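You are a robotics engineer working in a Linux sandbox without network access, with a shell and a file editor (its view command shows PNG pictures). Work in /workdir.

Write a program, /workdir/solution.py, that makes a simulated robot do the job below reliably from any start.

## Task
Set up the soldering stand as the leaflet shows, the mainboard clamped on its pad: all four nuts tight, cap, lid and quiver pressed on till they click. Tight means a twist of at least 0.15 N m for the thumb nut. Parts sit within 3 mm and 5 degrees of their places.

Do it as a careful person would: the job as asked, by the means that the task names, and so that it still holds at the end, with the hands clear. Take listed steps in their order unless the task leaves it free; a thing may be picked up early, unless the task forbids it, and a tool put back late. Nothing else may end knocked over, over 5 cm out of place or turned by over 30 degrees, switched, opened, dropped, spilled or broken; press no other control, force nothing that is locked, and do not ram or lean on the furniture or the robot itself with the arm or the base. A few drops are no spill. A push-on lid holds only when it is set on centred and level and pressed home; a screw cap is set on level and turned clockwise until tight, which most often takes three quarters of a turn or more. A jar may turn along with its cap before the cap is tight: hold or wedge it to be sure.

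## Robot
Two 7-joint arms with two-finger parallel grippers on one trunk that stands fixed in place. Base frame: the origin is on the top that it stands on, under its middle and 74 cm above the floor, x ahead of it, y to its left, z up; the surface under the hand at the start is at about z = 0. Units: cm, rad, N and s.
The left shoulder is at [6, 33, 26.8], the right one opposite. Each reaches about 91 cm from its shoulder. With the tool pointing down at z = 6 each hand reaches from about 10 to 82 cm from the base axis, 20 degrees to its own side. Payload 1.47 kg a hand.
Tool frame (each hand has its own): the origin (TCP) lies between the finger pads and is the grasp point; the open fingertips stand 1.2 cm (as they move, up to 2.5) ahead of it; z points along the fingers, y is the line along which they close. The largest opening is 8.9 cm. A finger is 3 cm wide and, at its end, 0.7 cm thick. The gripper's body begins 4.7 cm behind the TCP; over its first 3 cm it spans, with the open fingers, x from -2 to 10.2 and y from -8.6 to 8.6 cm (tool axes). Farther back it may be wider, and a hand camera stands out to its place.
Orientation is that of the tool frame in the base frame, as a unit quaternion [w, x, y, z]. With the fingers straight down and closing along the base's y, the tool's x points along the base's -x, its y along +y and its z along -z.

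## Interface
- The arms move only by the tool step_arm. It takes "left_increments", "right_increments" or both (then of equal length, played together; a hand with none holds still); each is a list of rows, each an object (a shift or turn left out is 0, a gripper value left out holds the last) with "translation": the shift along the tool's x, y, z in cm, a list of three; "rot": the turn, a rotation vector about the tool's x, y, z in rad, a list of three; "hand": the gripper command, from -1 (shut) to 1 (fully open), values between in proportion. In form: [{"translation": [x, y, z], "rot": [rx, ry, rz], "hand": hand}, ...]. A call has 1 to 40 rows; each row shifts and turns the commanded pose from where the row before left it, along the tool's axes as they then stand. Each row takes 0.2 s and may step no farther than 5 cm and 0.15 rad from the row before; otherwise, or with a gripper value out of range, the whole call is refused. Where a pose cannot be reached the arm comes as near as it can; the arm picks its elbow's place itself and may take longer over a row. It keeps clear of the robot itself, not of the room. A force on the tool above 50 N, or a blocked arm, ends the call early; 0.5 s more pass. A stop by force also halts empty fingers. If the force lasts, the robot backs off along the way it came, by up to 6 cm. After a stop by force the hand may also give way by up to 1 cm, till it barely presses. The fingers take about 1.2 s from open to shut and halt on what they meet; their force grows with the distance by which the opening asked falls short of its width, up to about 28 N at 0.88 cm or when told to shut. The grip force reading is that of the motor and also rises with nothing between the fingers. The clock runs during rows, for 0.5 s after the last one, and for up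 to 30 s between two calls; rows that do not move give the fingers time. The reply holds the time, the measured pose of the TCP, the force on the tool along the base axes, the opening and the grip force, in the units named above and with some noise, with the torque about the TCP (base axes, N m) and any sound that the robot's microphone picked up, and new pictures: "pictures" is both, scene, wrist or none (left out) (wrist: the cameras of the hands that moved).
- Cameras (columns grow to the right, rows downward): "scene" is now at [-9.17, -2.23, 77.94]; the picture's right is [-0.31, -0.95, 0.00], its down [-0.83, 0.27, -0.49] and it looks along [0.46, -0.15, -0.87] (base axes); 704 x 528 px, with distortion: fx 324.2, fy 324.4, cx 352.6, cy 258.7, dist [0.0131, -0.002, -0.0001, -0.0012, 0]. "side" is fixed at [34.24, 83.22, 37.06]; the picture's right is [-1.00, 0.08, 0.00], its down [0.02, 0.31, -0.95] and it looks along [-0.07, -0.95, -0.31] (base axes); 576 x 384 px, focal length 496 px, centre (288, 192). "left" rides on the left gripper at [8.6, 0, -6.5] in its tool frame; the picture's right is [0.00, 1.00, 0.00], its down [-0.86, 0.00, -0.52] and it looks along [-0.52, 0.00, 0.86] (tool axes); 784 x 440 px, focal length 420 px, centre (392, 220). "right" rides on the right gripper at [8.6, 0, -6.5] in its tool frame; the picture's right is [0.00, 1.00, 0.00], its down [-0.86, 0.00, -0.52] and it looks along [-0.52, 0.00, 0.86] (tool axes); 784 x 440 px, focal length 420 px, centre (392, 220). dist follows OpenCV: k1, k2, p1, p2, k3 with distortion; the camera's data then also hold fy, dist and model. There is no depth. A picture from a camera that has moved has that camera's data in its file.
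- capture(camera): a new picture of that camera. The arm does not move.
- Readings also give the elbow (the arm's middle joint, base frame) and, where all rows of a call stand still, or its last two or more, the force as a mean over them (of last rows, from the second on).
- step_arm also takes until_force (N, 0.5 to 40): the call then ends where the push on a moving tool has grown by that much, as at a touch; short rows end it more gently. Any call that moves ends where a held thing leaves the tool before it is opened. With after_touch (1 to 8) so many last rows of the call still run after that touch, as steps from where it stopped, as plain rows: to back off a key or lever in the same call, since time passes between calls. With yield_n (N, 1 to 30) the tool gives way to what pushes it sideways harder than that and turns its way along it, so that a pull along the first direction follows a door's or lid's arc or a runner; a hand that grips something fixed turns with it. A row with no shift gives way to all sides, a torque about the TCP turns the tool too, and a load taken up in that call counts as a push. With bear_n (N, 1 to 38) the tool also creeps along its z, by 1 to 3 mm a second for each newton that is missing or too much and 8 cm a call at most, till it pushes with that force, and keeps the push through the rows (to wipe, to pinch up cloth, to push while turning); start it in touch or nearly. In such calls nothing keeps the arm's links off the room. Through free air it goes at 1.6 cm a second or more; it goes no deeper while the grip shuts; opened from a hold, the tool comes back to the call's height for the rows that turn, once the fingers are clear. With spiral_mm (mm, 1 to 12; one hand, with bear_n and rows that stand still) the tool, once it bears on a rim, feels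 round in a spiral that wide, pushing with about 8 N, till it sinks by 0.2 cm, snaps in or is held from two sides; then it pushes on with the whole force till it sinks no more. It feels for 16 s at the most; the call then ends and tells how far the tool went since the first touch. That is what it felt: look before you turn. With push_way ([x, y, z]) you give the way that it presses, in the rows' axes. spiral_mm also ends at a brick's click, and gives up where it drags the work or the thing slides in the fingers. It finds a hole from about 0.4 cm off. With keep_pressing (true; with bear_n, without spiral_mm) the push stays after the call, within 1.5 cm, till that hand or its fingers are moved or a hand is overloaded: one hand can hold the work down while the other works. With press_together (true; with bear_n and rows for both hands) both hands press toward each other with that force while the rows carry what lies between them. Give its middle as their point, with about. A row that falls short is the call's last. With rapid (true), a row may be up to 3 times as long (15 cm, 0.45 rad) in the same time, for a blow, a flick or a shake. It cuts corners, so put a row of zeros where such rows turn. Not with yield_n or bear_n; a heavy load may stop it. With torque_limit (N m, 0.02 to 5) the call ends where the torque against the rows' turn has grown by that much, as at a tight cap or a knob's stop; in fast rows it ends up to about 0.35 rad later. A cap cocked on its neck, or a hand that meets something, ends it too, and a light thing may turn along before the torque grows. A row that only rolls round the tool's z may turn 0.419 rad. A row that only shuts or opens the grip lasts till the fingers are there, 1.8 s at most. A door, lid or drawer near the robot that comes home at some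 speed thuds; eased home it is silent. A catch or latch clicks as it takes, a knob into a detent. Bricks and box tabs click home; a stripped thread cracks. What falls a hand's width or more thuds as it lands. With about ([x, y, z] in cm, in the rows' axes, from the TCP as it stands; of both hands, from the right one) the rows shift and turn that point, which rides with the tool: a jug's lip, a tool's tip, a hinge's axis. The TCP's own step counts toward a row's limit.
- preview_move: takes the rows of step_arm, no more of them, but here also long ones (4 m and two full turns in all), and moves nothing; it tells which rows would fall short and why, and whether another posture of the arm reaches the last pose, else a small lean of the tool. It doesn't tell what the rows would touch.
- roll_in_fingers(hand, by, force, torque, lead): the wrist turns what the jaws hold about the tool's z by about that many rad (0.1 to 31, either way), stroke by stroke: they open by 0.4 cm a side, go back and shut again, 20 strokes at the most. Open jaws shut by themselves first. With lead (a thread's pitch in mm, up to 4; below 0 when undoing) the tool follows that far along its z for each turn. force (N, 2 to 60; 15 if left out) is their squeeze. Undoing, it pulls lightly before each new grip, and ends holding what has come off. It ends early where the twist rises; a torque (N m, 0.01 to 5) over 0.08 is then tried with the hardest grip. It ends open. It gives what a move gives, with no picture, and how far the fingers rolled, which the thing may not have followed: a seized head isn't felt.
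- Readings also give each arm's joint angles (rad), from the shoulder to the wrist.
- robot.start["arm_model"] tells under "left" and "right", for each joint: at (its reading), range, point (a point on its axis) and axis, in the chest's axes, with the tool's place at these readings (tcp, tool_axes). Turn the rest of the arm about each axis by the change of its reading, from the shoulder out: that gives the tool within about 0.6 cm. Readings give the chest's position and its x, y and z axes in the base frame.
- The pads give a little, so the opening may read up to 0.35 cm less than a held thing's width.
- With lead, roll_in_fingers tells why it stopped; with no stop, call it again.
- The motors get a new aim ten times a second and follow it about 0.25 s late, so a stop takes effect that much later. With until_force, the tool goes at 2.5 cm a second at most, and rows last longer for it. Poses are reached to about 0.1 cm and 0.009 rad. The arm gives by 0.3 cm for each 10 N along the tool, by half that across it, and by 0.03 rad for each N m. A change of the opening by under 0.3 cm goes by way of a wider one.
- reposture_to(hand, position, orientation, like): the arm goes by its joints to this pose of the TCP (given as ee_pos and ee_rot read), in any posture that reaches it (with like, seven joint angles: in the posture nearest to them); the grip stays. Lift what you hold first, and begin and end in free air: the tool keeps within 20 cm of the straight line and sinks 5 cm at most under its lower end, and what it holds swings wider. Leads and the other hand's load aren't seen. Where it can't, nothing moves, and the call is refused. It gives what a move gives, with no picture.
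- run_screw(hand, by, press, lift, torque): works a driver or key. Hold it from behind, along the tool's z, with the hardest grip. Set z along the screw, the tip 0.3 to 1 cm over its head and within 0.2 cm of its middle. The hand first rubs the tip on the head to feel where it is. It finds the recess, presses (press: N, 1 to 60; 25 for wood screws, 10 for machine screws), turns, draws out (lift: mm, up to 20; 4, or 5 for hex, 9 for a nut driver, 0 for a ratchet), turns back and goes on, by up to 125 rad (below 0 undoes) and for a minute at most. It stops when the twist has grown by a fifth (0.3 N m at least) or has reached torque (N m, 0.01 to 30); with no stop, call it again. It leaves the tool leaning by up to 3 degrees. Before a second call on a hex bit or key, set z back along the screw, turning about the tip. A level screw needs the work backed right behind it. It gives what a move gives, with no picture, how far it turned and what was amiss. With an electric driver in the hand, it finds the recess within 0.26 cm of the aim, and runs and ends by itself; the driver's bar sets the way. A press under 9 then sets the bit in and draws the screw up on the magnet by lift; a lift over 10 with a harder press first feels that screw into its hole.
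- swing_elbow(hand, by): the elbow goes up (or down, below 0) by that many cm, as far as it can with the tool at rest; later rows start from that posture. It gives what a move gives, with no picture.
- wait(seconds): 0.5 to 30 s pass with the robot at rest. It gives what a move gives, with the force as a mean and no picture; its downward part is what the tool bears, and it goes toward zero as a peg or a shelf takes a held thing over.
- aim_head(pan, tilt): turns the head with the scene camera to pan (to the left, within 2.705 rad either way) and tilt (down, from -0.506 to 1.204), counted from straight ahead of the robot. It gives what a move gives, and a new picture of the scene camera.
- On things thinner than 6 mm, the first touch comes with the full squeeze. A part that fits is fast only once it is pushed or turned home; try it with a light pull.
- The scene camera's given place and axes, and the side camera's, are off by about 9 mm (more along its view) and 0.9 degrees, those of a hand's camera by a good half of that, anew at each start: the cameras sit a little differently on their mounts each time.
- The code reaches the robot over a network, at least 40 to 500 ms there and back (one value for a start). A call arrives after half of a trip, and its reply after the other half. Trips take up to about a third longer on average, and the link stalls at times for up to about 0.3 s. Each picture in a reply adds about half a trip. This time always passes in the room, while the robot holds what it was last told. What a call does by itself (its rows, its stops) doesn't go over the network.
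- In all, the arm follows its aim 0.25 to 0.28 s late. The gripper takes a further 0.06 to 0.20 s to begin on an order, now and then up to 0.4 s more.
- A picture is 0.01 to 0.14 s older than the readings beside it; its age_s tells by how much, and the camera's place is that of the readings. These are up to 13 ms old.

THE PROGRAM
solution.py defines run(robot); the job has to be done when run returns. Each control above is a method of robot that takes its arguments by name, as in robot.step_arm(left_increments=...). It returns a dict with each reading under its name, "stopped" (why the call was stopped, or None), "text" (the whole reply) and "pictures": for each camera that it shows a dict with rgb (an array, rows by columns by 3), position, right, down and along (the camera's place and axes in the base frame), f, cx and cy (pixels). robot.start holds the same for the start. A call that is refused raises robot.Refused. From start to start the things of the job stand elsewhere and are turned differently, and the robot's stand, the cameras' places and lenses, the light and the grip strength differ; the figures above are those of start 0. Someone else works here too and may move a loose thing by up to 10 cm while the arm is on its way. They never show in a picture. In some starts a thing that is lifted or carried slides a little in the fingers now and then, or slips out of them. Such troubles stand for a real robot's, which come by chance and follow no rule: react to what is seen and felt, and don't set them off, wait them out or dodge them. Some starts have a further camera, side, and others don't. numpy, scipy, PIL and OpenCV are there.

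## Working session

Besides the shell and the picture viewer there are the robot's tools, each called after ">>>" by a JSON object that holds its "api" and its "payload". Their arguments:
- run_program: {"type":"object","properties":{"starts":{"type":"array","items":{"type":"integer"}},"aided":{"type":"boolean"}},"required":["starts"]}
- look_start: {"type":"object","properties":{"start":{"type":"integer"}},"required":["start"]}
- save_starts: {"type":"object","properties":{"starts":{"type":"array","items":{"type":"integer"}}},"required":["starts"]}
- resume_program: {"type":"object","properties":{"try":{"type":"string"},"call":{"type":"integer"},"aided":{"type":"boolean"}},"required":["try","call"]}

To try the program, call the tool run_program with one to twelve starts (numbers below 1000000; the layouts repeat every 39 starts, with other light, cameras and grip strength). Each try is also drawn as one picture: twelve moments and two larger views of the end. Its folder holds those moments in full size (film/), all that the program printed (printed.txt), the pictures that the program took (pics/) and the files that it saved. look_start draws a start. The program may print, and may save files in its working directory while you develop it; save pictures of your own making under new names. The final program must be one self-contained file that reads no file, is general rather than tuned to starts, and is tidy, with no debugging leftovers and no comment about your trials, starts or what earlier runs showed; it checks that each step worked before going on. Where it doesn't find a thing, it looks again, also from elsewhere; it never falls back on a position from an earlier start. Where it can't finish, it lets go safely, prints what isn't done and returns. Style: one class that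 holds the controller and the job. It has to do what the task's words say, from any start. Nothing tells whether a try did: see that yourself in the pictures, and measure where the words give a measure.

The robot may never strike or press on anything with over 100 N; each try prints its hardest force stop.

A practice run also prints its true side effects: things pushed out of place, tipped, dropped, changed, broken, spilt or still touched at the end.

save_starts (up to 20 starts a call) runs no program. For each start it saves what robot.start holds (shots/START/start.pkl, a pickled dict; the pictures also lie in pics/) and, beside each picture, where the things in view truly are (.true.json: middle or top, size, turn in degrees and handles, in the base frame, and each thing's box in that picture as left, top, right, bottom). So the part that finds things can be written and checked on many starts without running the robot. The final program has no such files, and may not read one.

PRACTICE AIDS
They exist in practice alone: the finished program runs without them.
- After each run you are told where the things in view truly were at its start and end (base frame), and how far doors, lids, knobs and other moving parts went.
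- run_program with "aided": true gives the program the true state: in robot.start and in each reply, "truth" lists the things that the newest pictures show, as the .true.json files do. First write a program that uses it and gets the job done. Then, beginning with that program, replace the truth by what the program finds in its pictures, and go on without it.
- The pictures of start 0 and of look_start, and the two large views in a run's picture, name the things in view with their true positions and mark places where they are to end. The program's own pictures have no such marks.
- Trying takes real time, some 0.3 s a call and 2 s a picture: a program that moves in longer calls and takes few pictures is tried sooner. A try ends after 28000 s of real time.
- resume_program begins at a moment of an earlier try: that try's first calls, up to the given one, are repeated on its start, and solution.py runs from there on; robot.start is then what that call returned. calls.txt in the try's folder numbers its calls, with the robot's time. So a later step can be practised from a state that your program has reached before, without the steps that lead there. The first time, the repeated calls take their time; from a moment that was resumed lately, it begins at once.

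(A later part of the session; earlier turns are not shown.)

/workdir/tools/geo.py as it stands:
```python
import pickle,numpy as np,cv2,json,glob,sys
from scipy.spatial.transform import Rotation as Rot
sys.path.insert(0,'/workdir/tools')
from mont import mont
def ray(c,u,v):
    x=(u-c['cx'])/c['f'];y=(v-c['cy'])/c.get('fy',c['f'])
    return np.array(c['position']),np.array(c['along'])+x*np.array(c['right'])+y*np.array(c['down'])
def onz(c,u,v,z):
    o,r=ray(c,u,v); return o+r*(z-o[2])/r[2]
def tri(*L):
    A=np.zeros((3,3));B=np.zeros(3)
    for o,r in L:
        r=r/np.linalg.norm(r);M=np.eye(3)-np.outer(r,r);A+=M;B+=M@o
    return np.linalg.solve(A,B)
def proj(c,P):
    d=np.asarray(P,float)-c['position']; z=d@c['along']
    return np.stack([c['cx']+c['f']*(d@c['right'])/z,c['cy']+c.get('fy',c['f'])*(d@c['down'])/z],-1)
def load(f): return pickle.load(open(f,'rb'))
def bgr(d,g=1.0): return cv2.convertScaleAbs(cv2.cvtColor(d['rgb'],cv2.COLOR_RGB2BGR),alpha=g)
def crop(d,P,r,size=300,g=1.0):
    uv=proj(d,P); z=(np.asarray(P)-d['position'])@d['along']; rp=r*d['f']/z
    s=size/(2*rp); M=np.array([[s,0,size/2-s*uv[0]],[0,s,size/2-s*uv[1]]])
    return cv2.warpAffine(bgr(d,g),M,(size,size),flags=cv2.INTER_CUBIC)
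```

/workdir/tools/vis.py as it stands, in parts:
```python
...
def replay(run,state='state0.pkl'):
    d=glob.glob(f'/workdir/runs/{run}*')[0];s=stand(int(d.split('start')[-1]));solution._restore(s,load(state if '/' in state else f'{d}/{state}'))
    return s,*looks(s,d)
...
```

```bash
cd /workdir; cat src/20_motion.py
```

```text
class SolderingStand:
    """The controller of both arms and the job they do."""

    def __init__(self, robot):
        self.robot = robot
        self.now = robot.start
        self.chains = {arm: self.read_chain(arm) for arm in ARMS}
        for arm in ARMS:
            self.chains[arm].parked = self.balls(arm, np.r_[REST, 0])
        self.room = self.mat = self.base = None
        self.trays = self.racks = NOTHING
        self.offset = {arm: np.zeros(3) for arm in ARMS}
        self.mount = {arm: np.eye(4) for arm in ARMS}
        self.standoffs = {arm: [] for arm in ARMS}
        self.calibrated = set()
        self.tint = {}
        self.things = []
        self.load = {arm: np.zeros((0, 3)) for arm in ARMS}
        self.held = self.grasp = None
        self.base_checked = False
        self.fallen = set()
        self.aim = {}
        self.trail = {arm: [] for arm in ARMS}
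        self.level, self.skyline = 0.0, 8.5
        self.shunned = []
        self.sounds = []

    # ------------------------------------------------------------ kinematics

    def read_chain(self, arm):
        """Joint axes, tool pose and covering balls of the upright arm."""
        model = self.robot.start["arm_model"][arm]
        moved = frame(self.robot.start["chest position"])
        points, axes = [], []
        for point, axis, angle in zip(model["point"], model["axis"], model["at"]):
            axis = unit(np.array(axis, float))
            points.append(carry(moved, point))
            axes.append(moved[:3, :3] @ axis)
            moved = moved @ frame(point, -angle * axis) @ frame(-np.array(point))
        tool = frame(model["tcp"], Rotation.from_matrix(np.transpose(model["tool_axes"])).as_rotvec())
        tool = moved @ tool
        balls = {link: np.array(rows, float) + [*points[0], 0] for link, rows in LINK_BALLS.items()}
        balls[7] = np.c_[carry(tool, HAND_BALLS[:, :3]), HAND_BALLS[:, 3]]
        limits = np.array(model["range"]) + [0.05, -0.05]
        # The wrist is never to bend back, toward the bench, nor to fold up on the forearm.
        limits[5] = 0.1, 2.75
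        return SimpleNamespace(points=np.array(points), axes=np.array(axes), tool=tool, balls=balls, limits=limits)

    def links(self, arm, joints):
        """How each link has moved from the upright arm."""
        chain = self.chains[arm]
        moved = [np.eye(4)]
        for point, axis, angle in zip(chain.points, chain.axes, joints):
            step = frame(turn=angle * axis)
            step[:3, 3] = point - step[:3, :3] @ point
            moved.append(moved[-1] @ step)
        return np.array(moved)

    def tool_at(self, arm, joints):
        return self.links(arm, joints)[7] @ self.chains[arm].tool

    def span(self, arm, poses):
        """How far out from an arm's shoulder the tool is."""
        return np.linalg.norm(poses[..., :2, 3] - self.chains[arm].points[0, :2], axis=-1)

    def balls(self, arm, joints):
        moved = self.links(arm, joints)
        return np.vstack([np.c_[carry(moved[link], rows[:, :3]), rows[:, 3]]
                          for link, rows in self.chains[arm].balls.items()])

    def seed(self, arm, pose, swivel, back):
        """Rough elbow-up joints for a pose."""
        chain = self.chains[arm]
        wrist = carry(pose, (0, 0, -24.7)) - chain.points[0]
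        stretch = np.clip(np.hypot(*wrist[:2]) / 60, 0.2, 1.1)
        joints = np.array([np.arctan2(wrist[1], wrist[0]) * chain.axes[0, 2] - swivel, 1.7 * stretch - 1.1,
                           swivel, 3.3 - 1.9 * stretch, 0, 0.9, 0])
        if back:
            joints[[1, 3, 4, 5]] = back, 3.0, swivel, 1.2
        joints[6] = (yaw_of(inverse(self.tool_at(arm, joints)) @ pose)
                     * np.sign(chain.axes[6] @ chain.tool[:3, 2]))
        return joints

    def solve(self, arm, pose, seed, held=None):
        """Joints near the seed that give a tool pose, or None; one of them may be held as it is."""
        chain = self.chains[arm]
        joints = np.array(seed, float)
        free = np.arange(7) != held
        for _ in range(20):
            moved = self.links(arm, joints)
            tool = moved[7] @ chain.tool
            error = np.r_[pose[:3, 3] - tool[:3, 3], 30 * turn_of(pose @ inverse(tool))]
            if np.abs(error).max() < 0.01:
                joints[::2] = wrap(joints[::2])
                return joints if ((joints > chain.limits[:, 0]) & (joints < chain.limits[:, 1])).all() else None
            axes = np.einsum("nij,nj->ni", moved[:7, :3, :3], chain.axes)
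            points = np.einsum("nij,nj->ni", moved[:7, :3, :3], chain.points) + moved[:7, :3, 3]
            rates = np.c_[np.cross(axes, tool[:3, 3] - points), 30 * axes][free].T
            step = np.linalg.solve(rates.T @ rates + 0.5 * np.eye(free.sum()), rates.T @ error)
            joints[free] += step / max(1.0, np.abs(step).max() / 0.5)
        return None

    # -------------------------------------------------------------- clearance

    def room_gap(self, points):
        """Distance of points from the walls and the easels."""
        x, y, z = np.moveaxis(points, -1, 0)
        gap = np.minimum(self.room.back - x, y - self.room.right)
        for front, low, high in self.room.easels:
            ahead = (front + EASEL_SLOPE * z - x) / np.hypot(1, EASEL_SLOPE)
            outside = np.stack([ahead, np.maximum(low - y, y - high), z - EASEL_HEIGHT])
            gap = np.minimum(gap, np.linalg.norm(np.maximum(outside, 0), axis=0)
                             + np.minimum(outside.max(0), 0))
        return gap

    @staticmethod
    def column_gap(points, margins=0.0):
        off, along = points[..., None, :] - COLUMNS[:, :3], COLUMNS[:, 3:6] - COLUMNS[:, :3]
        share = np.clip((off * along).sum(-1) / (along ** 2).sum(1), 0, 1)
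        return (np.linalg.norm(off - share[..., None] * along, axis=-1) - COLUMNS[:, 6] - margins).min(-1)

    def clearance(self, arm, joints, parked=False):
        """Least distance of the arm from the room, the things and the other arm, as it is or parked."""
        balls = self.balls(arm, joints)
        points, radii = balls[:, :3], balls[:, 3]
        other = self.other(arm)
        theirs = self.chains[other].parked if parked else self.balls(other, self.joints(other))
        gaps = [np.linalg.norm(points[:, None] - theirs[:, :3], axis=2) - theirs[:, 3] - radii[:, None] - ARM_MARGIN,
                self.column_gap(points[2:], SELF_MARGINS[arm]) - radii[2:],
                self.column_gap(points[-len(HAND_BALLS):], SHOULDER_MARGINS) - HAND_BALLS[:, 3],
                points[:, 2] - radii + np.where(radii < 5, 1.0, -0.5)]
        if self.room:
            gaps.append(self.room_gap(points) - radii)
        low = (radii > 4.4) & (points[:, 2] - radii < self.skyline + 2)
        if low.any():
            gaps.append(distance_to(self.obstacles(), points[low]) - radii[low])
        return min(gap.min() for gap in gaps)

    @staticmethod
    def cramped(joints):
        """Whether the arm, leaning back or folded up with its elbow turned inward, would meet the robot's body."""
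        _, back, swivel, fold = joints[:4]
        return (back < -0.95 and swivel > 0.2) or (swivel > -0.3 and fold > 3.06 - 0.1 * max(swivel, 0.0))

    def posture(self, arm, poses):
        """Joints for each of some poses near each other, in the clearest posture; and its clearance."""
        best, gap = None, 0.0
        spans = [np.linalg.norm(carry(pose, (0, 0, -24.7)) - self.chains[arm].points[0]) for pose in poses]
        for swivel, back in SWIVELS * int(max(spans) < 75) + FOLDS * int(min(spans) < 24):
            way = [self.solve(arm, poses[-1], self.seed(arm, poses[-1], swivel, back), 1 if back else 2)]
            while way[0] is not None and len(way) < len(poses):
                way.insert(0, self.solve(arm, poses[-1 - len(way)], way[0]))
            if way[0] is not None and np.abs(np.diff(way, axis=0)).max(initial=0) < 2.2 and not any(map(self.cramped, way)):
                least = min(self.clearance(arm, joints, parked=True) for joints in way)
                least = min(least, 1.0) if back else least
                if least > gap + (0 if best is None else 0.7):
                    best, gap = way, least
                if gap > 1.5:
                    break
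        return best, gap

    def underside(self, arm, pose):
        """The height of the lowest point of the fingers and their load."""
        return pose[2, 3] + (self.load[arm] @ pose[2, :3]).min(initial=-2.8)

    def headroom(self, arm, pose):
        """How far the tool and its load are above the height at which they pass over everything."""
        return self.underside(arm, pose) - self.skyline - 2.7

    def way_is_free(self, arm, start, end, floor, need):
        """Whether the joints may go straight from start to end, with no less headroom than floor."""
        shares = np.linspace(0, 1, 4 + int(10 * np.abs(end - start).max()))[1:]
        for share in np.r_[shares[::3], shares[1::3], shares[2::3]]:
            joints = start + share * (end - start)
            tool = self.tool_at(arm, joints)
            lowest = min(self.headroom(arm, tool), self.balls(arm, joints)[:, 2].min() - self.skyline - 5.5)
            if lowest < floor or self.clearance(arm, joints) < need:
                return False
            load = carry(tool, self.load[arm])
            if len(load) and min(self.room_gap(load).min(), self.column_gap(load).min()) < need:
                return False
        return True

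    def route(self, arm, start, end):
        """Postures to pass on a free way from start to end, or None."""
        floor = min(-2.0, *(self.headroom(arm, self.tool_at(arm, q)) - 1.0 for q in (start, end)))
        need = min(1.0, *(self.clearance(arm, q) - 0.3 for q in (start, end)))
        if self.way_is_free(arm, start, end, floor, need):
            return [end]
        dice = np.random.default_rng(0)
        trees = [[[start]], [[end]]]
        for attempt in range(600):
            grown, facing = trees[attempt % 2], trees[1 - attempt % 2]
            detour = dice.normal(size=7) * (0.15 + attempt / 600) * [1, 1, 0.3, 1, 0, 0.3, 1]
            detour[5] -= detour[1] + detour[3]
            aim = np.clip(start + dice.random() * (end - start) + detour, *self.chains[arm].limits.T)
            branch = min(grown, key=lambda way: np.abs(way[-1] - aim).sum())
            if not self.way_is_free(arm, branch[-1], aim, floor, need):
                continue
            grown.append(branch + [aim])
            for twig in (facing[0], min(facing, key=lambda way: np.abs(way[-1] - aim).sum())):
                if self.way_is_free(arm, aim, twig[-1], floor, need):
                    way = grown[-1] + twig[::-1]
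                    return self.shortened(arm, way[::-1] if attempt % 2 else way, floor, need)
        return None

    def shortened(self, arm, way, floor, need):
        kept, at = [], 0
        while at < len(way) - 1:
            at = next(k for k in range(len(way) - 1, at, -1)
                      if k == at + 1 or self.way_is_free(arm, way[at], way[k], floor, need))
            kept.append(way[at])
        return kept

    def level_legs(self, arm, start, end, splits=4):
        """Postures to pass from start to end, so that the load neither sags nor rises on the way."""
        middle = (start + end) / 2
        sag = np.dot([self.underside(arm, self.tool_at(arm, q)) for q in (start, middle, end)], [0.5, -1, 0.5])
        if -1.5 < sag < 0.7 or np.abs(end - start).max() < 0.2 or not splits:
            return [end]
        levelled = self.solve(arm, shifted(self.tool_at(arm, middle), UP * sag), middle)
        if levelled is None or np.abs(levelled - middle).max() > 1.0:
            return [end]
        return self.level_legs(arm, start, levelled, splits - 1) + self.level_legs(arm, levelled, end, splits - 1)

    def passes_over(self, arm, start, end, solids):
        """Whether the hand and its load clear some solids, and any flat thing, on a straight way by the joints."""
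        tools = np.array([self.tool_at(arm, q) for q in np.linspace(start, end, 3 + int(50 * np.abs(end - start).max()))])
        points = np.vstack([hand_points(self.width(arm)), self.load[arm]])
        points = points @ tools[:, :3, :3].transpose(0, 2, 1) + tools[:, None, :3, 3]
        points = points[points[..., 2] < self.skyline + 2]
        return points[:, 2].min(initial=9) > 3.4 and distance_to(solids, points).min(initial=9) > 1.3

    def low_route(self, arm, poses):
        """The lowest free way for a load to above the first of some poses: the poses at its ends, and its legs."""
        quivers = [thing for thing in self.things if thing.kind is QUIVER]
        solids = joined([self.obstacles()] + [solid(*thing.pose[:2, 3], 0, 7.3, 5.0) for thing in quivers
                                              if thing is not self.held and not thing.seat])
        for height in CARRY_HEIGHTS if quivers else ():
            first, last = (shifted(pose, UP * max(0.0, height - self.underside(arm, pose)))
                           for pose in (self.pose(arm), poses[0]))
            start, (postures, _) = self.solve(arm, first, self.joints(arm)), self.posture(arm, [last, *poses])
            if start is None or postures is None:
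                continue
            way = [start, *self.level_legs(arm, start, postures[0])]
            need = min(1.0, *(self.clearance(arm, q) - 0.3 for q in (start, way[-1])))
            if all(self.way_is_free(arm, *leg, -np.inf, need) and self.passes_over(arm, *leg, solids)
                   for leg in zip(way, way[1:])):
                return first, last, way[1:]
        return None

    # ----------------------------------------------------------------- moving

    @staticmethod
    def other(arm):
        return ARMS[1 - ARMS.index(arm)]

    def joints(self, arm):
        return np.array(self.now[arm + "_joint angles"], float)

    def width(self, arm):
        return self.now[arm + "_width"]

    def pose(self, arm):
        """The tool's pose, in the frame in which its camera is placed."""
        w, x, y, z = self.now[arm + "_ee_rot"]
        return frame(self.now[arm + "_ee_pos"] + self.offset[arm],
                     Rotation.from_quat([x, y, z, w]).as_rotvec())

    def order(self, control, **arguments):
        """Call one of the robot's controls; a refusal counts as a stop."""
        try:
            self.now = getattr(self.robot, control)(**arguments)
        except self.robot.Refused as refusal:
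            self.now = dict(self.now, stopped=f"refused: {refusal}", pictures={}, heard=None)
        self.sounds += [self.now["heard"]] if self.now.get("heard") else []
        if "pop" in (self.now.get("heard") or ""):
            self.note_pop()
        if self.now["stopped"] or "bear_n" in arguments or "torque" in arguments:
            self.aim = {}
        if self.held and ("left the tool" in (self.now["stopped"] or "")
                          or self.width(self.grasp.arm) < self.grasp.width - 0.6):
            self.note_fall()
        return self.now

    def note_pop(self):
        """Take it that the clicked part nearest to a hand has come loose."""
        clicked = [thing for thing in self.things if thing.seat and thing.seat.fix == "click"]
        if clicked:
            thing = min(clicked, key=lambda thing: min(
                np.linalg.norm(self.pose(arm)[:2, 3] - thing.pose[:2, 3]) + self.pose(arm)[2, 3] for arm in ARMS))
            thing.seat, thing.fast = None, False

    def note_fall(self):
        """Take it that the held part now lies below the hand."""
        thing, arm = self.held, self.grasp.arm
        pose = self.pose(arm) @ inverse(self.grasp.hold)
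        hull = carry(pose, thing.kind.hull)
        thing.pose = shifted(pose, UP * (self.ground(hull.mean(0), self.obstacles()) - hull[:, 2].min()))
        thing.seen, thing.score, thing.misses = False, LIKELY, max(0, thing.misses - 1)
        self.fallen.add(thing.kind.name)
        self.note("FELL", thing.kind.name, thing.pose[:3, 3].round(1), "from", round(hull[:, 2].min(), 1))
        self.unload(arm)

    def rows(self, start, end, stride=3.0):
        """Rows that lead the tool straight from one pose to another."""
        change = inverse(start) @ end
        turn = turn_of(change)
        count = int(max(np.linalg.norm(change[:3, 3]) / stride, np.linalg.norm(turn) / 0.12)) + 1
        return [{"translation": (change[:3, 3] @ frame(turn=turn * i / count)[:3, :3] / count).tolist(),
                 "rot": (turn / count).tolist()} for i in range(count)]

    def play(self, arm, rows, **options):
        for first in range(0, len(rows), 40):
            self.order("step_arm", **{arm + "_increments": rows[first:first + 40]}, **options)
            if self.now["stopped"]:
                break
        return self.now

    def move(self, arm, pose, stride=3.0, **options):
        """A short straight move, counted from the pose that the arm was last told where that is known."""
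        start = self.aim.get(arm, self.pose(arm))
        self.aim[arm] = pose
        self.play(arm, self.rows(start, pose, stride), **options)
        if np.linalg.norm((self.pose(arm) - pose)[:3, 3]) > 0.6:
            self.aim = {}
        return self.now

    def overhead(self, arm, pose, more=0.0):
        """Where the tool passes over everything: straight above a pose, or slanting off the columns near it."""
        ways = max(0.0, more - self.headroom(arm, pose)) * (UP + SLANTS)
        balls = carry(pose, HAND_BALLS[:, :3]) + ways[:, None]
        gaps = (self.column_gap(balls) - HAND_BALLS[:, 3]).min(1)
        way = ways[np.argmax(np.minimum(gaps, 8.0) - 0.2 * np.linalg.norm(ways[:, :2], axis=1))]
        if way[:2].any() and self.hand_gap([shifted(pose, share * way) for share in (0.2, 0.4, 0.6)], OPEN * 0.7,
                                           self.obstacles(near=pose[:3, 3], feet=False)).min() < 1.5:
            way = ways[0]
        return shifted(pose, way)

    def rise(self, arm, more=0.0):
        if self.headroom(arm, self.pose(arm)) < more - 1.0:
            self.move(arm, self.overhead(arm, self.pose(arm), more))

    def swing(self, arm, joints):
        """Go straight by the joints to a posture, in legs that are nearly straight for the tool."""
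        start = self.joints(arm)
        ends = [self.tool_at(arm, q)[:3, 3] for q in (start, (start + joints) / 2, joints)]
        if np.linalg.norm(ends[1] - (ends[0] + ends[2]) / 2) > 12 or ends[1][2] < min(ends[0][2], ends[2][2]) - 3:
            return self.swing(arm, (start + joints) / 2) and self.swing(arm, joints)
        pose = self.tool_at(arm, joints)
        x, y, z, w = Rotation.from_matrix(pose[:3, :3]).as_quat().tolist()
        self.order("reposture_to", hand=arm, position=pose[:3, 3].tolist(),
                   orientation=[w, x, y, z], like=joints.tolist())
        if self.now["stopped"]:
            return False
        self.aim[arm] = shifted(pose, self.offset[arm])
        self.trail[arm] = [] if self.parked(arm) else self.trail[arm] + [start, self.joints(arm)]
        return np.abs(self.joints(arm) - joints).max() < 0.5

    def assume(self, arm, joints):
        """Go by a free way to a posture, anew from wherever a leg ends otherwise than planned."""
        for _ in range(2):
            way = self.route(arm, self.joints(arm), joints)
            if way and all(self.swing(arm, leg) for leg in way):
                return True
            if way is None or self.now["stopped"]:
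                break
        return False

    def travel(self, arm, *poses, pictures="none"):
        """Bring the tool to the first pose, in a posture that suits all; tells whether it got there."""
        self.park(self.other(arm))
        held = self.held
        if self.approach(arm, poses, pictures):
            return True
        self.shunned += [(arm, poses[-1])] * (self.held is held)
        return False

    def approach(self, arm, poses, pictures):
        held = self.held
        low = held and self.low_route(arm, poses)
        if low:
            first, high, legs = low
            if first[2, 3] > self.pose(arm)[2, 3] + 0.3:
                self.move(arm, first)
            there = self.held and all(self.swing(arm, leg) for leg in legs)
        if not low or (self.held and not there):
            high = self.overhead(arm, poses[0])
            postures, _ = self.posture(arm, [high, *poses])
            if postures is None:
                return False
            self.rise(arm)
            there = self.held is held and self.assume(arm, postures[0])
        if there and high[2, 3] > poses[0][2, 3] + 0.05:
            self.move(arm, poses[0], pictures=pictures)
        return bool(there) and not self.now["stopped"] and np.linalg.norm((self.pose(arm) - poses[0])[:3, 3]) < 1.0

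    def parked(self, arm):
        return np.abs(self.joints(arm)[:6] - REST).max() < 0.15

    def park(self, arm):
        """Raise the arm over its own base, where it is in nobody's way."""
        if self.parked(arm):
            return True
        rest = np.r_[REST, np.clip(self.joints(arm)[6], -2.9, 2.9)]
        self.rise(arm)
        if self.assume(arm, rest):
            return True
        # Where no new way is open, the arm backs out along the one it came by.
        for joints in self.trail[arm][:-9:-1]:
            if np.abs(joints - self.joints(arm)).max() > 0.1 and self.swing(arm, joints) and self.assume(arm, rest):
                return True
        self.rise(arm, 20.0)
        return self.assume(arm, rest)

    def grip(self, arm, width, **options):
        """Bring the fingers to an opening, or shut them on what is between them."""
        return self.play(arm, [{"hand": float(np.clip(2 * width / OPEN - 1, -1, 1))}], **options)

    # ---------------------------------------------------------------- the room

    def measure_room(self):
        """Find the two walls and the easels from where the green mat ends."""
        self.mat = np.zeros(FLOOR.shape[:2], bool)
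        for pan in (0.45, -0.45):
            self.mat |= self.mat_in(self.order("aim_head", pan=pan, tilt=1.0)["pictures"]["scene"])
        self.room = self.room_from(self.mat)

    @staticmethod
    def mat_in(picture):
        """Which points of the floor grid the head camera shows as mat."""
        axes = np.array([picture["right"], picture["down"], picture["along"]])
        local = (FLOOR.reshape(-1, 3) - picture["position"]) @ axes.T
        lens = np.array([[picture["f"], 0, picture["cx"]],
                         [0, picture.get("fy", picture["f"]), picture["cy"]], [0, 0, 1.0]])
        local[:, 2] = np.maximum(local[:, 2], 0.3 * np.linalg.norm(local, axis=1))
        pixels = cv2.projectPoints(local, np.zeros(3), np.zeros(3), lens,
                                   np.array(picture.get("dist", np.zeros(5)), float))[0]
        pixels = pixels.reshape(*FLOOR.shape[:2], 2).astype(np.float32)
        image = cv2.remap(cv2.GaussianBlur(picture["rgb"].astype(np.float32), (0, 0), 0.9),
                          pixels[..., 0], pixels[..., 1], cv2.INTER_LINEAR)
        logs = np.log(image + 2)
        tint = logs[..., [0, 2]] - logs[..., 1:2]
        near = (FLOOR[..., 0] < 50) & (np.abs(FLOOR[..., 1]) < 50) & (image[..., 1] > 10)
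        green = near & (tint.sum(-1) < np.percentile(tint[near].sum(-1), 40))
        mat = np.linalg.norm(tint - np.median(tint[green], axis=0), axis=-1) < 0.11
        mat &= np.abs(logs[..., 1] - np.median(logs[green, 1])) < 0.55
        return ndimage.binary_opening(mat, np.ones((4, 4)))

    @staticmethod
    def room_from(mat):
        xs, ys = FLOOR[:, 0, 0], FLOOR[0, :, 1]
        labels, _ = ndimage.label(mat)
        sizes = np.bincount(labels.ravel())
        mat = mat & (sizes[labels] > 400)
        back = xs[np.flatnonzero(mat.sum(1) > 20).max()]
        right = ys[np.flatnonzero(mat.sum(0) > 30).min()]
        row = np.searchsorted(xs, back - 14)
        covered, _ = ndimage.label(~mat[row - 2:row + 20].any(0) & (ys > right))
        easels = []
        for (span,) in ndimage.find_objects(covered):
            if span.stop - span.start < 40:
                continue
            fronts = [xs[np.flatnonzero(column).max()] for column in mat[:row, span].T if column.any()]
            if not fronts:
                continue
            front = max(np.percentile(fronts, 60), back - 27)
            edge = np.searchsorted(xs, front + 2.0)
            sides = np.flatnonzero(~mat[edge:edge + 3, span].any(0)) + span.start
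            easels.append((front, ys[sides.min()], ys[sides.max()]))
        return SimpleNamespace(back=back, right=right, easels=easels)
```

```bash
cd /workdir/tools; cat > t_iron.py <<'E'
from vis import *
run=sys.argv[1]
s,L,view=replay(run,'state19.pkl')
idx=[i for i,l in enumerate(L) if l['tag'].startswith('19')]
ims=[]
for i in idx:
    print(i,L[i]['caller'],round(L[i]['t'],1),L[i]['arm'])
sel=[i for i in idx if L[i]['caller'] in ('line_up','finish')][:2]
ims=[cv2.convertScaleAbs(view(i).image[...,::-1],alpha=1.6) for i in sel]
cv2.imwrite('../view/a.png',cv2.resize(np.vstack(ims),None,fx=1.5,fy=1.5,interpolation=cv2.INTER_CUBIC))
E
python3 t_iron.py 019_start173; grep "^#56[0-4] " ../runs/019_start173/log.txt | cut -c1-300
```

```text
142 views_from 2514.8 right
143 views_from 2521.1 right
144 views_from 2528.2 right
145 views_from 2534.5 right
146 seize 2544.9 right
147 seize 2552.3 right
148 line_up 2561.5 right
149 finish 2573.7 right
#560 t2561.5 step_arm r n1 approach<travel<line_up<brin {} -> [30.39, -14.29, 20.69] F[-0.3, -0.3, -0.6] w1.49 g23.1 q[0.41, 0.14, -0.01, 2.03, 0.31, 1.79, -2.81] | None | 
#561 t2563.4 step_arm r n4 lower<insert<bring_in<attemp {'until_force': 4.0} -> [30.86, -14.26, 19.88] F[-0.1, 0.0, -0.2] w1.49 g22.9 q[0.41, 0.16, -0.01, 2.02, 0.3, 1.77, -2.81] | None | 
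#562 t2569.6 step_arm r n27 lower<insert<bring_in<attemp {'until_force': 3.0} -> [32.98, -14.25, 15.11] F[-0.2, 0.5, -0.4] w1.49 g23.2 q[0.39, 0.29, -0.01, 2.0, 0.29, 1.68, -2.86] | None | heard: pop
#563 t2571.1 step_arm r n1 grip<let_go<finish<attempt<f {} -> [32.98, -14.26, 15.11] F[0.0, -0.1, 0.3] w2.29 g0.0 q[0.39, 0.29, -0.01, 2.0, 0.29, 1.68, -2.86] | None | heard: snap
#564 t2573.7 step_arm r n5 let_go<finish<attempt<fill<r {} -> [36.43, -14.22, 17.99] F[-0.3, 0.4, -0.5] w2.29 g0.0 q[0.37, 0.35, -0.01, 1.82, 0.28, 1.8, -2.84] | None | 
```

View /workdir/view/a.png

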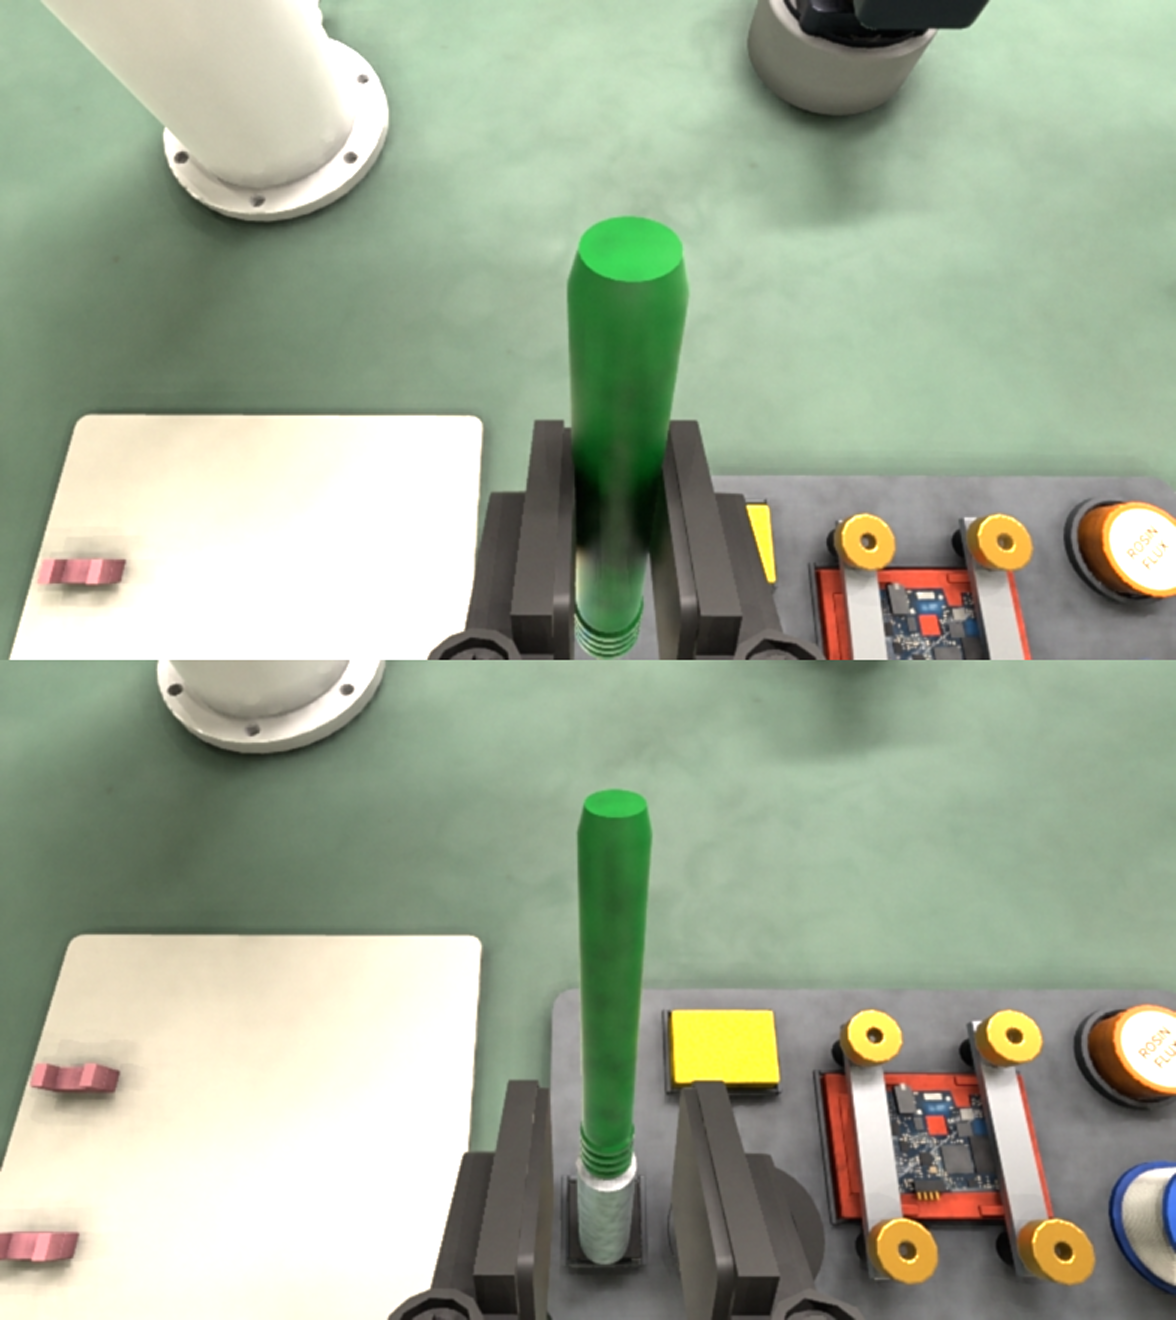

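```bash
cd /workdir; for n in 160 165 172 178; do echo "## $n"; awk '/===== 19 iron/{f=1} f' runs/019_start$n/printed.txt | grep -v "^ *$" | cut -c1-220 | head -16; grep -A3 -B2 "heard: pop" runs/019_start$n/log.txt | cut -c1-230; done
```

```text
## 160
1895.3 #511 ===== 19 iron
1912.4 #517 locate base [ 29.81 -27.35   0.04] 0 0.75
1926.3 #521 locate iron [ 40.32 -62.31   2.14] 90 0.76
1926.3 #521 plan iron right direct 2.1 [8.73 0.   9.25] lean 50 slants [40, 25] to [ 32.2 -39.8   2.9] 25 
1936.3 #524 follow iron [-0.03  0.   -0.  ] 0.001 0.75
1944.2 #527 hold iron [0.44 0.01 2.2 ] change [0.02 0.01 0.  ] [-0.001 -0.     0.001] 0.74
1953.5 #531 hold iron [0.44 0.01 2.27] change [-0.    0.    0.06] [ 0.001 -0.002 -0.001] 0.73
1953.5 #531 follow base [-0.04  0.    0.  ] 0.002 0.48
1962.0 #533 ODD step_arm lower<insert<bring_in<attemp None heard: pop
1962.0 #533    short [-0.4  -0.02  0.41] [1.1, 0.6, -0.3]  pop
1965.6 #535 follow iron [-0.51 -0.   -0.  ] -0.011 0.28
1965.6 #535 follow base [0.07 0.05 0.  ] 0.001 0.68
1965.6 #535 follow iron [-0.53  0.12 -0.  ] -0.003 0.27
1965.6 #535 follow base [ 0. -0. -0.] 0.0 0.7
1980.7 #541 examine iron [0.11 0.27 0.15] 3.9 0.3
1994.0 #545 locate iron [ 33.76 -39.8    2.21] 91 0.42
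#531 t1953.5 step_arm r n1 approach<travel<line_up<brin {} -> [25.18, -39.16, 21.19] F[0.3, 0.0, -1.3] w1.48 g28.1 q[-0.23, -0.55, -0.01, 2.57, -0.06, 1.56, -0.13] | None | 
#532 t1955.7 step_arm r n4 lower<insert<bring_in<attemp {'until_force': 4.0} -> [25.52, -39.18, 20.33] F[-0.5, -0.5, -0.8] w1.48 g28.0 q[-0.23, -0.52, -0.01, 2.57, -0.06, 1.52, -0.12] | None | 
#533 t1962.0 step_arm r n27 lower<insert<bring_in<attemp {'until_force': 3.0} -> [27.71, -39.44, 15.47] F[1.1, 0.6, -0.3] w1.48 g28.4 q[-0.22, -0.37, -0.0, 2.61, -0.06, 1.34, -0.1] | None | heard: pop
#534 t1963.6 step_arm r n1 grip<let_go<finish<attempt<f {} -> [27.72, -39.44, 15.47] F[0.2, -0.1, 0.0] w2.3 g0.0 q[-0.22, -0.37, -0.0, 2.61, -0.06, 1.34, -0.1] | None | 
#535 t1965.6 step_arm r n5 let_go<finish<attempt<fill<r {} -> [29.41, -39.61, 19.41] F[-0.2, 0.1, -0.1] w2.3 g0.1 q[-0.22, -0.37, 0.0, 2.48, -0.06, 1.46, -0.1] | None | 
#536 t1967.3 step_arm r n2 rise<views_from<views_on<sit {} -> [29.35, -39.76, 24.93] F[-0.1, 0.2, -0.9] w2.3 g0.1 q[-0.22, -0.42, -0.0, 2.36, -0.06, 1.63, -0.12] | None | 
## 165
1865.3 #545 ===== 19 iron
1879.0 #551 locate base [28.39 -6.99  0.02] 0 0.77
1892.1 #555 locate iron [ 40.35 -42.3    2.13] 90 0.77
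1892.1 #555 plan iron right direct 4.32 [-11.01   0.     4.87] lean 75 slants [21, 50] to [ 31.8 -19.2   3. ] 25 
1897.6 #558 follow iron [ 0.02 -0.04 -0.  ] 0.0 0.73
1904.5 #561 hold iron [-0.53  0.    2.03] change [-0.01  0.   -0.  ] [-0.    -0.    -0.001] 0.75
1917.7 #565 hold iron [-0.53 -0.    2.13] change [-0.  -0.   0.1] [-0.    -0.008 -0.001] 0.77
1917.7 #565 follow base [-0.   -0.02 -0.01] -0.003 0.69
1925.7 #567 ODD step_arm lower<insert<bring_in<attemp None heard: pop
1925.7 #567    short [-0.3   0.04  0.55] [-0.3, 0.3, -1.3]  pop
1928.6 #569 follow iron [ 0.08  0.52 -0.  ] 0.002 0.42
1928.6 #569 follow base [0.05 0.02 0.01] 0.004 0.69
1928.6 #569 follow iron [ 0.27 -0.44  0.  ] -0.017 0.39
1928.6 #569 follow base [-0. -0.  0.] -0.0 0.68
1941.7 #575 examine iron [-0.24 -0.23  0.35] 4.5 0.18
1954.0 #579 locate iron [ 11.25 -18.9    1.8 ] 90 0.54
#565 t1917.7 step_arm r n1 approach<travel<line_up<brin {} -> [25.71, -19.21, 20.72] F[-0.3, 0.5, -0.4] w1.46 g28.3 q[0.31, -0.05, 0.02, 2.26, 0.26, 1.77, -2.87] | None | 
#566 t1919.5 step_arm r n4 lower<insert<bring_in<attemp {'until_force': 4.0} -> [26.0, -19.15, 19.94] F[-0.2, -0.4, -0.5] w1.46 g27.7 q[0.31, -0.02, 0.02, 2.26, 0.26, 1.75, -2.88] | None | 
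#567 t1925.7 step_arm r n27 lower<insert<bring_in<attemp {'until_force': 3.0} -> [28.18, -19.18, 15.14] F[-0.3, 0.3, -1.3] w1.46 g27.7 q[0.3, 0.12, 0.01, 2.24, 0.25, 1.64, -2.92] | None | heard: pop
#568 t1926.8 step_arm r n1 grip<let_go<finish<attempt<f {} -> [28.18, -19.18, 15.15] F[-0.3, -0.7, -0.3] w2.28 g0.0 q[0.3, 0.12, 0.01, 2.24, 0.25, 1.64, -2.92] | None | 
#569 t1928.6 step_arm r n5 let_go<finish<attempt<fill<r {} -> [31.53, -19.29, 18.01] F[-0.2, 1.0, 0.9] w2.28 g0.0 q[0.29, 0.17, 0.0, 2.08, 0.23, 1.75, -2.91] | None | 
#570 t1930.3 step_arm r n3 rise<views_from<views_on<sit {} -> [31.33, -19.44, 24.96] F[-0.8, 0.1, 0.9] w2.28 g0.1 q[0.27, 0.08, 0.01, 1.99, 0.24, 1.93, -2.87] | None | 
## 172
2059.6 #733 ===== 19 iron
2071.6 #739 locate base [35.82 -1.4   0.04] 1 0.62
2083.8 #743 locate iron [ 45.34 -37.41   2.09] 90 0.76
2083.8 #743 plan iron right direct 3.28 [-11.01   0.     4.87] lean 75 slants [15, 50] to [ 38.9 -13.7   2.9] 25 
2093.0 #746 follow iron [ 0.1   0.01 -0.  ] -0.002 0.75
2100.4 #750 hold iron [-0.45  0.01  1.98] change [-0.02  0.01 -0.  ] [ 0.004 -0.003  0.014] 0.71
2107.2 #754 hold iron [-0.45  0.02  1.96] change [ 0.    0.01 -0.02] [0.    0.002 0.001] 0.73
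2107.2 #754 follow base [-0.   -0.34 -0.01] 0.001 0.45
2114.8 #756 ODD step_arm lower<insert<bring_in<attemp None heard: pop
2114.8 #756    short [-0.25  0.07  0.57] [0.0, 0.2, -1.3]  pop
2117.5 #758 follow iron [-0.27 -0.81  0.  ] -0.017 0.44
2117.5 #758 ===== inspect
2131.0 #765 examine mainboard [-0.   -0.05  0.02] 0.6 0.72
2131.0 #765 examine bar [ 0.08 -0.06 -0.02] 1.2 0.73
2131.0 #765 examine bar [-0.06 -0.01  0.12] 0.8 0.68
2131.0 #765 examine nut [-0.02 -0.02 -0.01] 1.5 0.86
#754 t2107.2 step_arm r n1 approach<travel<line_up<brin {} -> [32.62, -13.6, 20.74] F[0.0, -0.4, 0.2] w1.48 g28.0 q[0.35, 0.2, 0.03, 1.95, 0.32, 1.8, -2.8] | None | 
#755 t2108.8 step_arm r n4 lower<insert<bring_in<attemp {'until_force': 4.0} -> [32.97, -13.75, 19.73] F[-0.1, 0.0, -0.8] w1.48 g28.0 q[0.35, 0.23, 0.03, 1.95, 0.31, 1.78, -2.81] | None | 
#756 t2114.8 step_arm r n27 lower<insert<bring_in<attemp {'until_force': 3.0} -> [35.22, -13.9, 14.96] F[0.0, 0.2, -1.3] w1.48 g28.0 q[0.34, 0.36, 0.03, 1.92, 0.3, 1.7, -2.85] | None | heard: pop
#757 t2115.9 step_arm r n1 grip<let_go<finish<attempt<f {} -> [35.21, -13.9, 14.96] F[-0.1, -0.1, 0.0] w2.26 g0.1 q[0.34, 0.36, 0.03, 1.92, 0.3, 1.7, -2.85] | None | 
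#758 t2117.5 step_arm r n5 let_go<finish<attempt<fill<r {} -> [38.59, -13.86, 17.78] F[0.6, -0.3, -0.1] w2.26 g0.2 q[0.31, 0.41, 0.02, 1.74, 0.28, 1.81, -2.83] | None | 
#759 t2118.8 step_arm r n3 rise<views_from<views_on<ins {} -> [38.53, -13.69, 25.05] F[-0.1, 0.8, -0.4] w2.26 g0.1 q[0.3, 0.35, 0.04, 1.63, 0.3, 1.99, -2.78] | None | 
## 178
2189.2 #716 ===== 19 iron
2196.5 #719 POSTURE None q[0.79, 0.0, 0.35, 1.97, -0.0, 1.18, -1.74] LIKE[1.14, -0.0, 0.0, 1.97, 0.0, 1.18, -1.74] pos[25.7, 10.1, 25.4] other[0.0, -0.5, -0.0, 1.65, 0.0, 2.0, 0.03]
2202.6 #721 POSTURE None q[0.6, 0.0, 0.22, 1.96, -0.0, 1.17, 1.73] LIKE[0.83, 0.0, 0.0, 1.96, 0.0, 1.18, 1.72] pos[38.2, 2.0, 25.4] other[0.0, -0.5, -0.0, 1.65, 0.0, 2.0, 0.03]
2203.6 #722 locate base [33.39  8.09  0.  ] 0 0.77
2216.7 #726 locate iron [ 46.08 -26.51   2.08] 90 0.78
2216.7 #726 plan iron left direct 3.83 [-11.01   0.     4.87] lean 75 slants [15, 50] to [36.8 -4.1  2.9] 25 
2228.5 #731 follow iron [ 0.01  0.06 -0.  ] 0.004 0.75
2235.7 #734 hold iron [-0.47 -0.    2.08] change [-0.02 -0.01 -0.  ] [ 0.    -0.004  0.   ] 0.71
2244.5 #739 hold iron [-0.47  0.    2.06] change [-0.    0.01 -0.02] [-0.001 -0.    -0.002] 0.75
2244.5 #739 follow base [-0.07  0.12  0.02] -0.0 0.63
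2252.7 #741    short [-0.24 -0.03  0.51] [0.2, 0.5, -0.2]  
2255.9 #743 follow iron [-1.34  0.    0.  ] 0.0 0.68
2255.9 #743 follow base [-0.03  0.02  0.03] 0.006 0.55
2255.9 #743 follow iron [-1.37 -0.03 -0.  ] -0.001 0.69
2255.9 #743 follow base [ 0.01 -0.    0.02] 0.0 0.57
2273.1 #749 examine iron [0.5  0.82 0.69] 6.4 0.38
```

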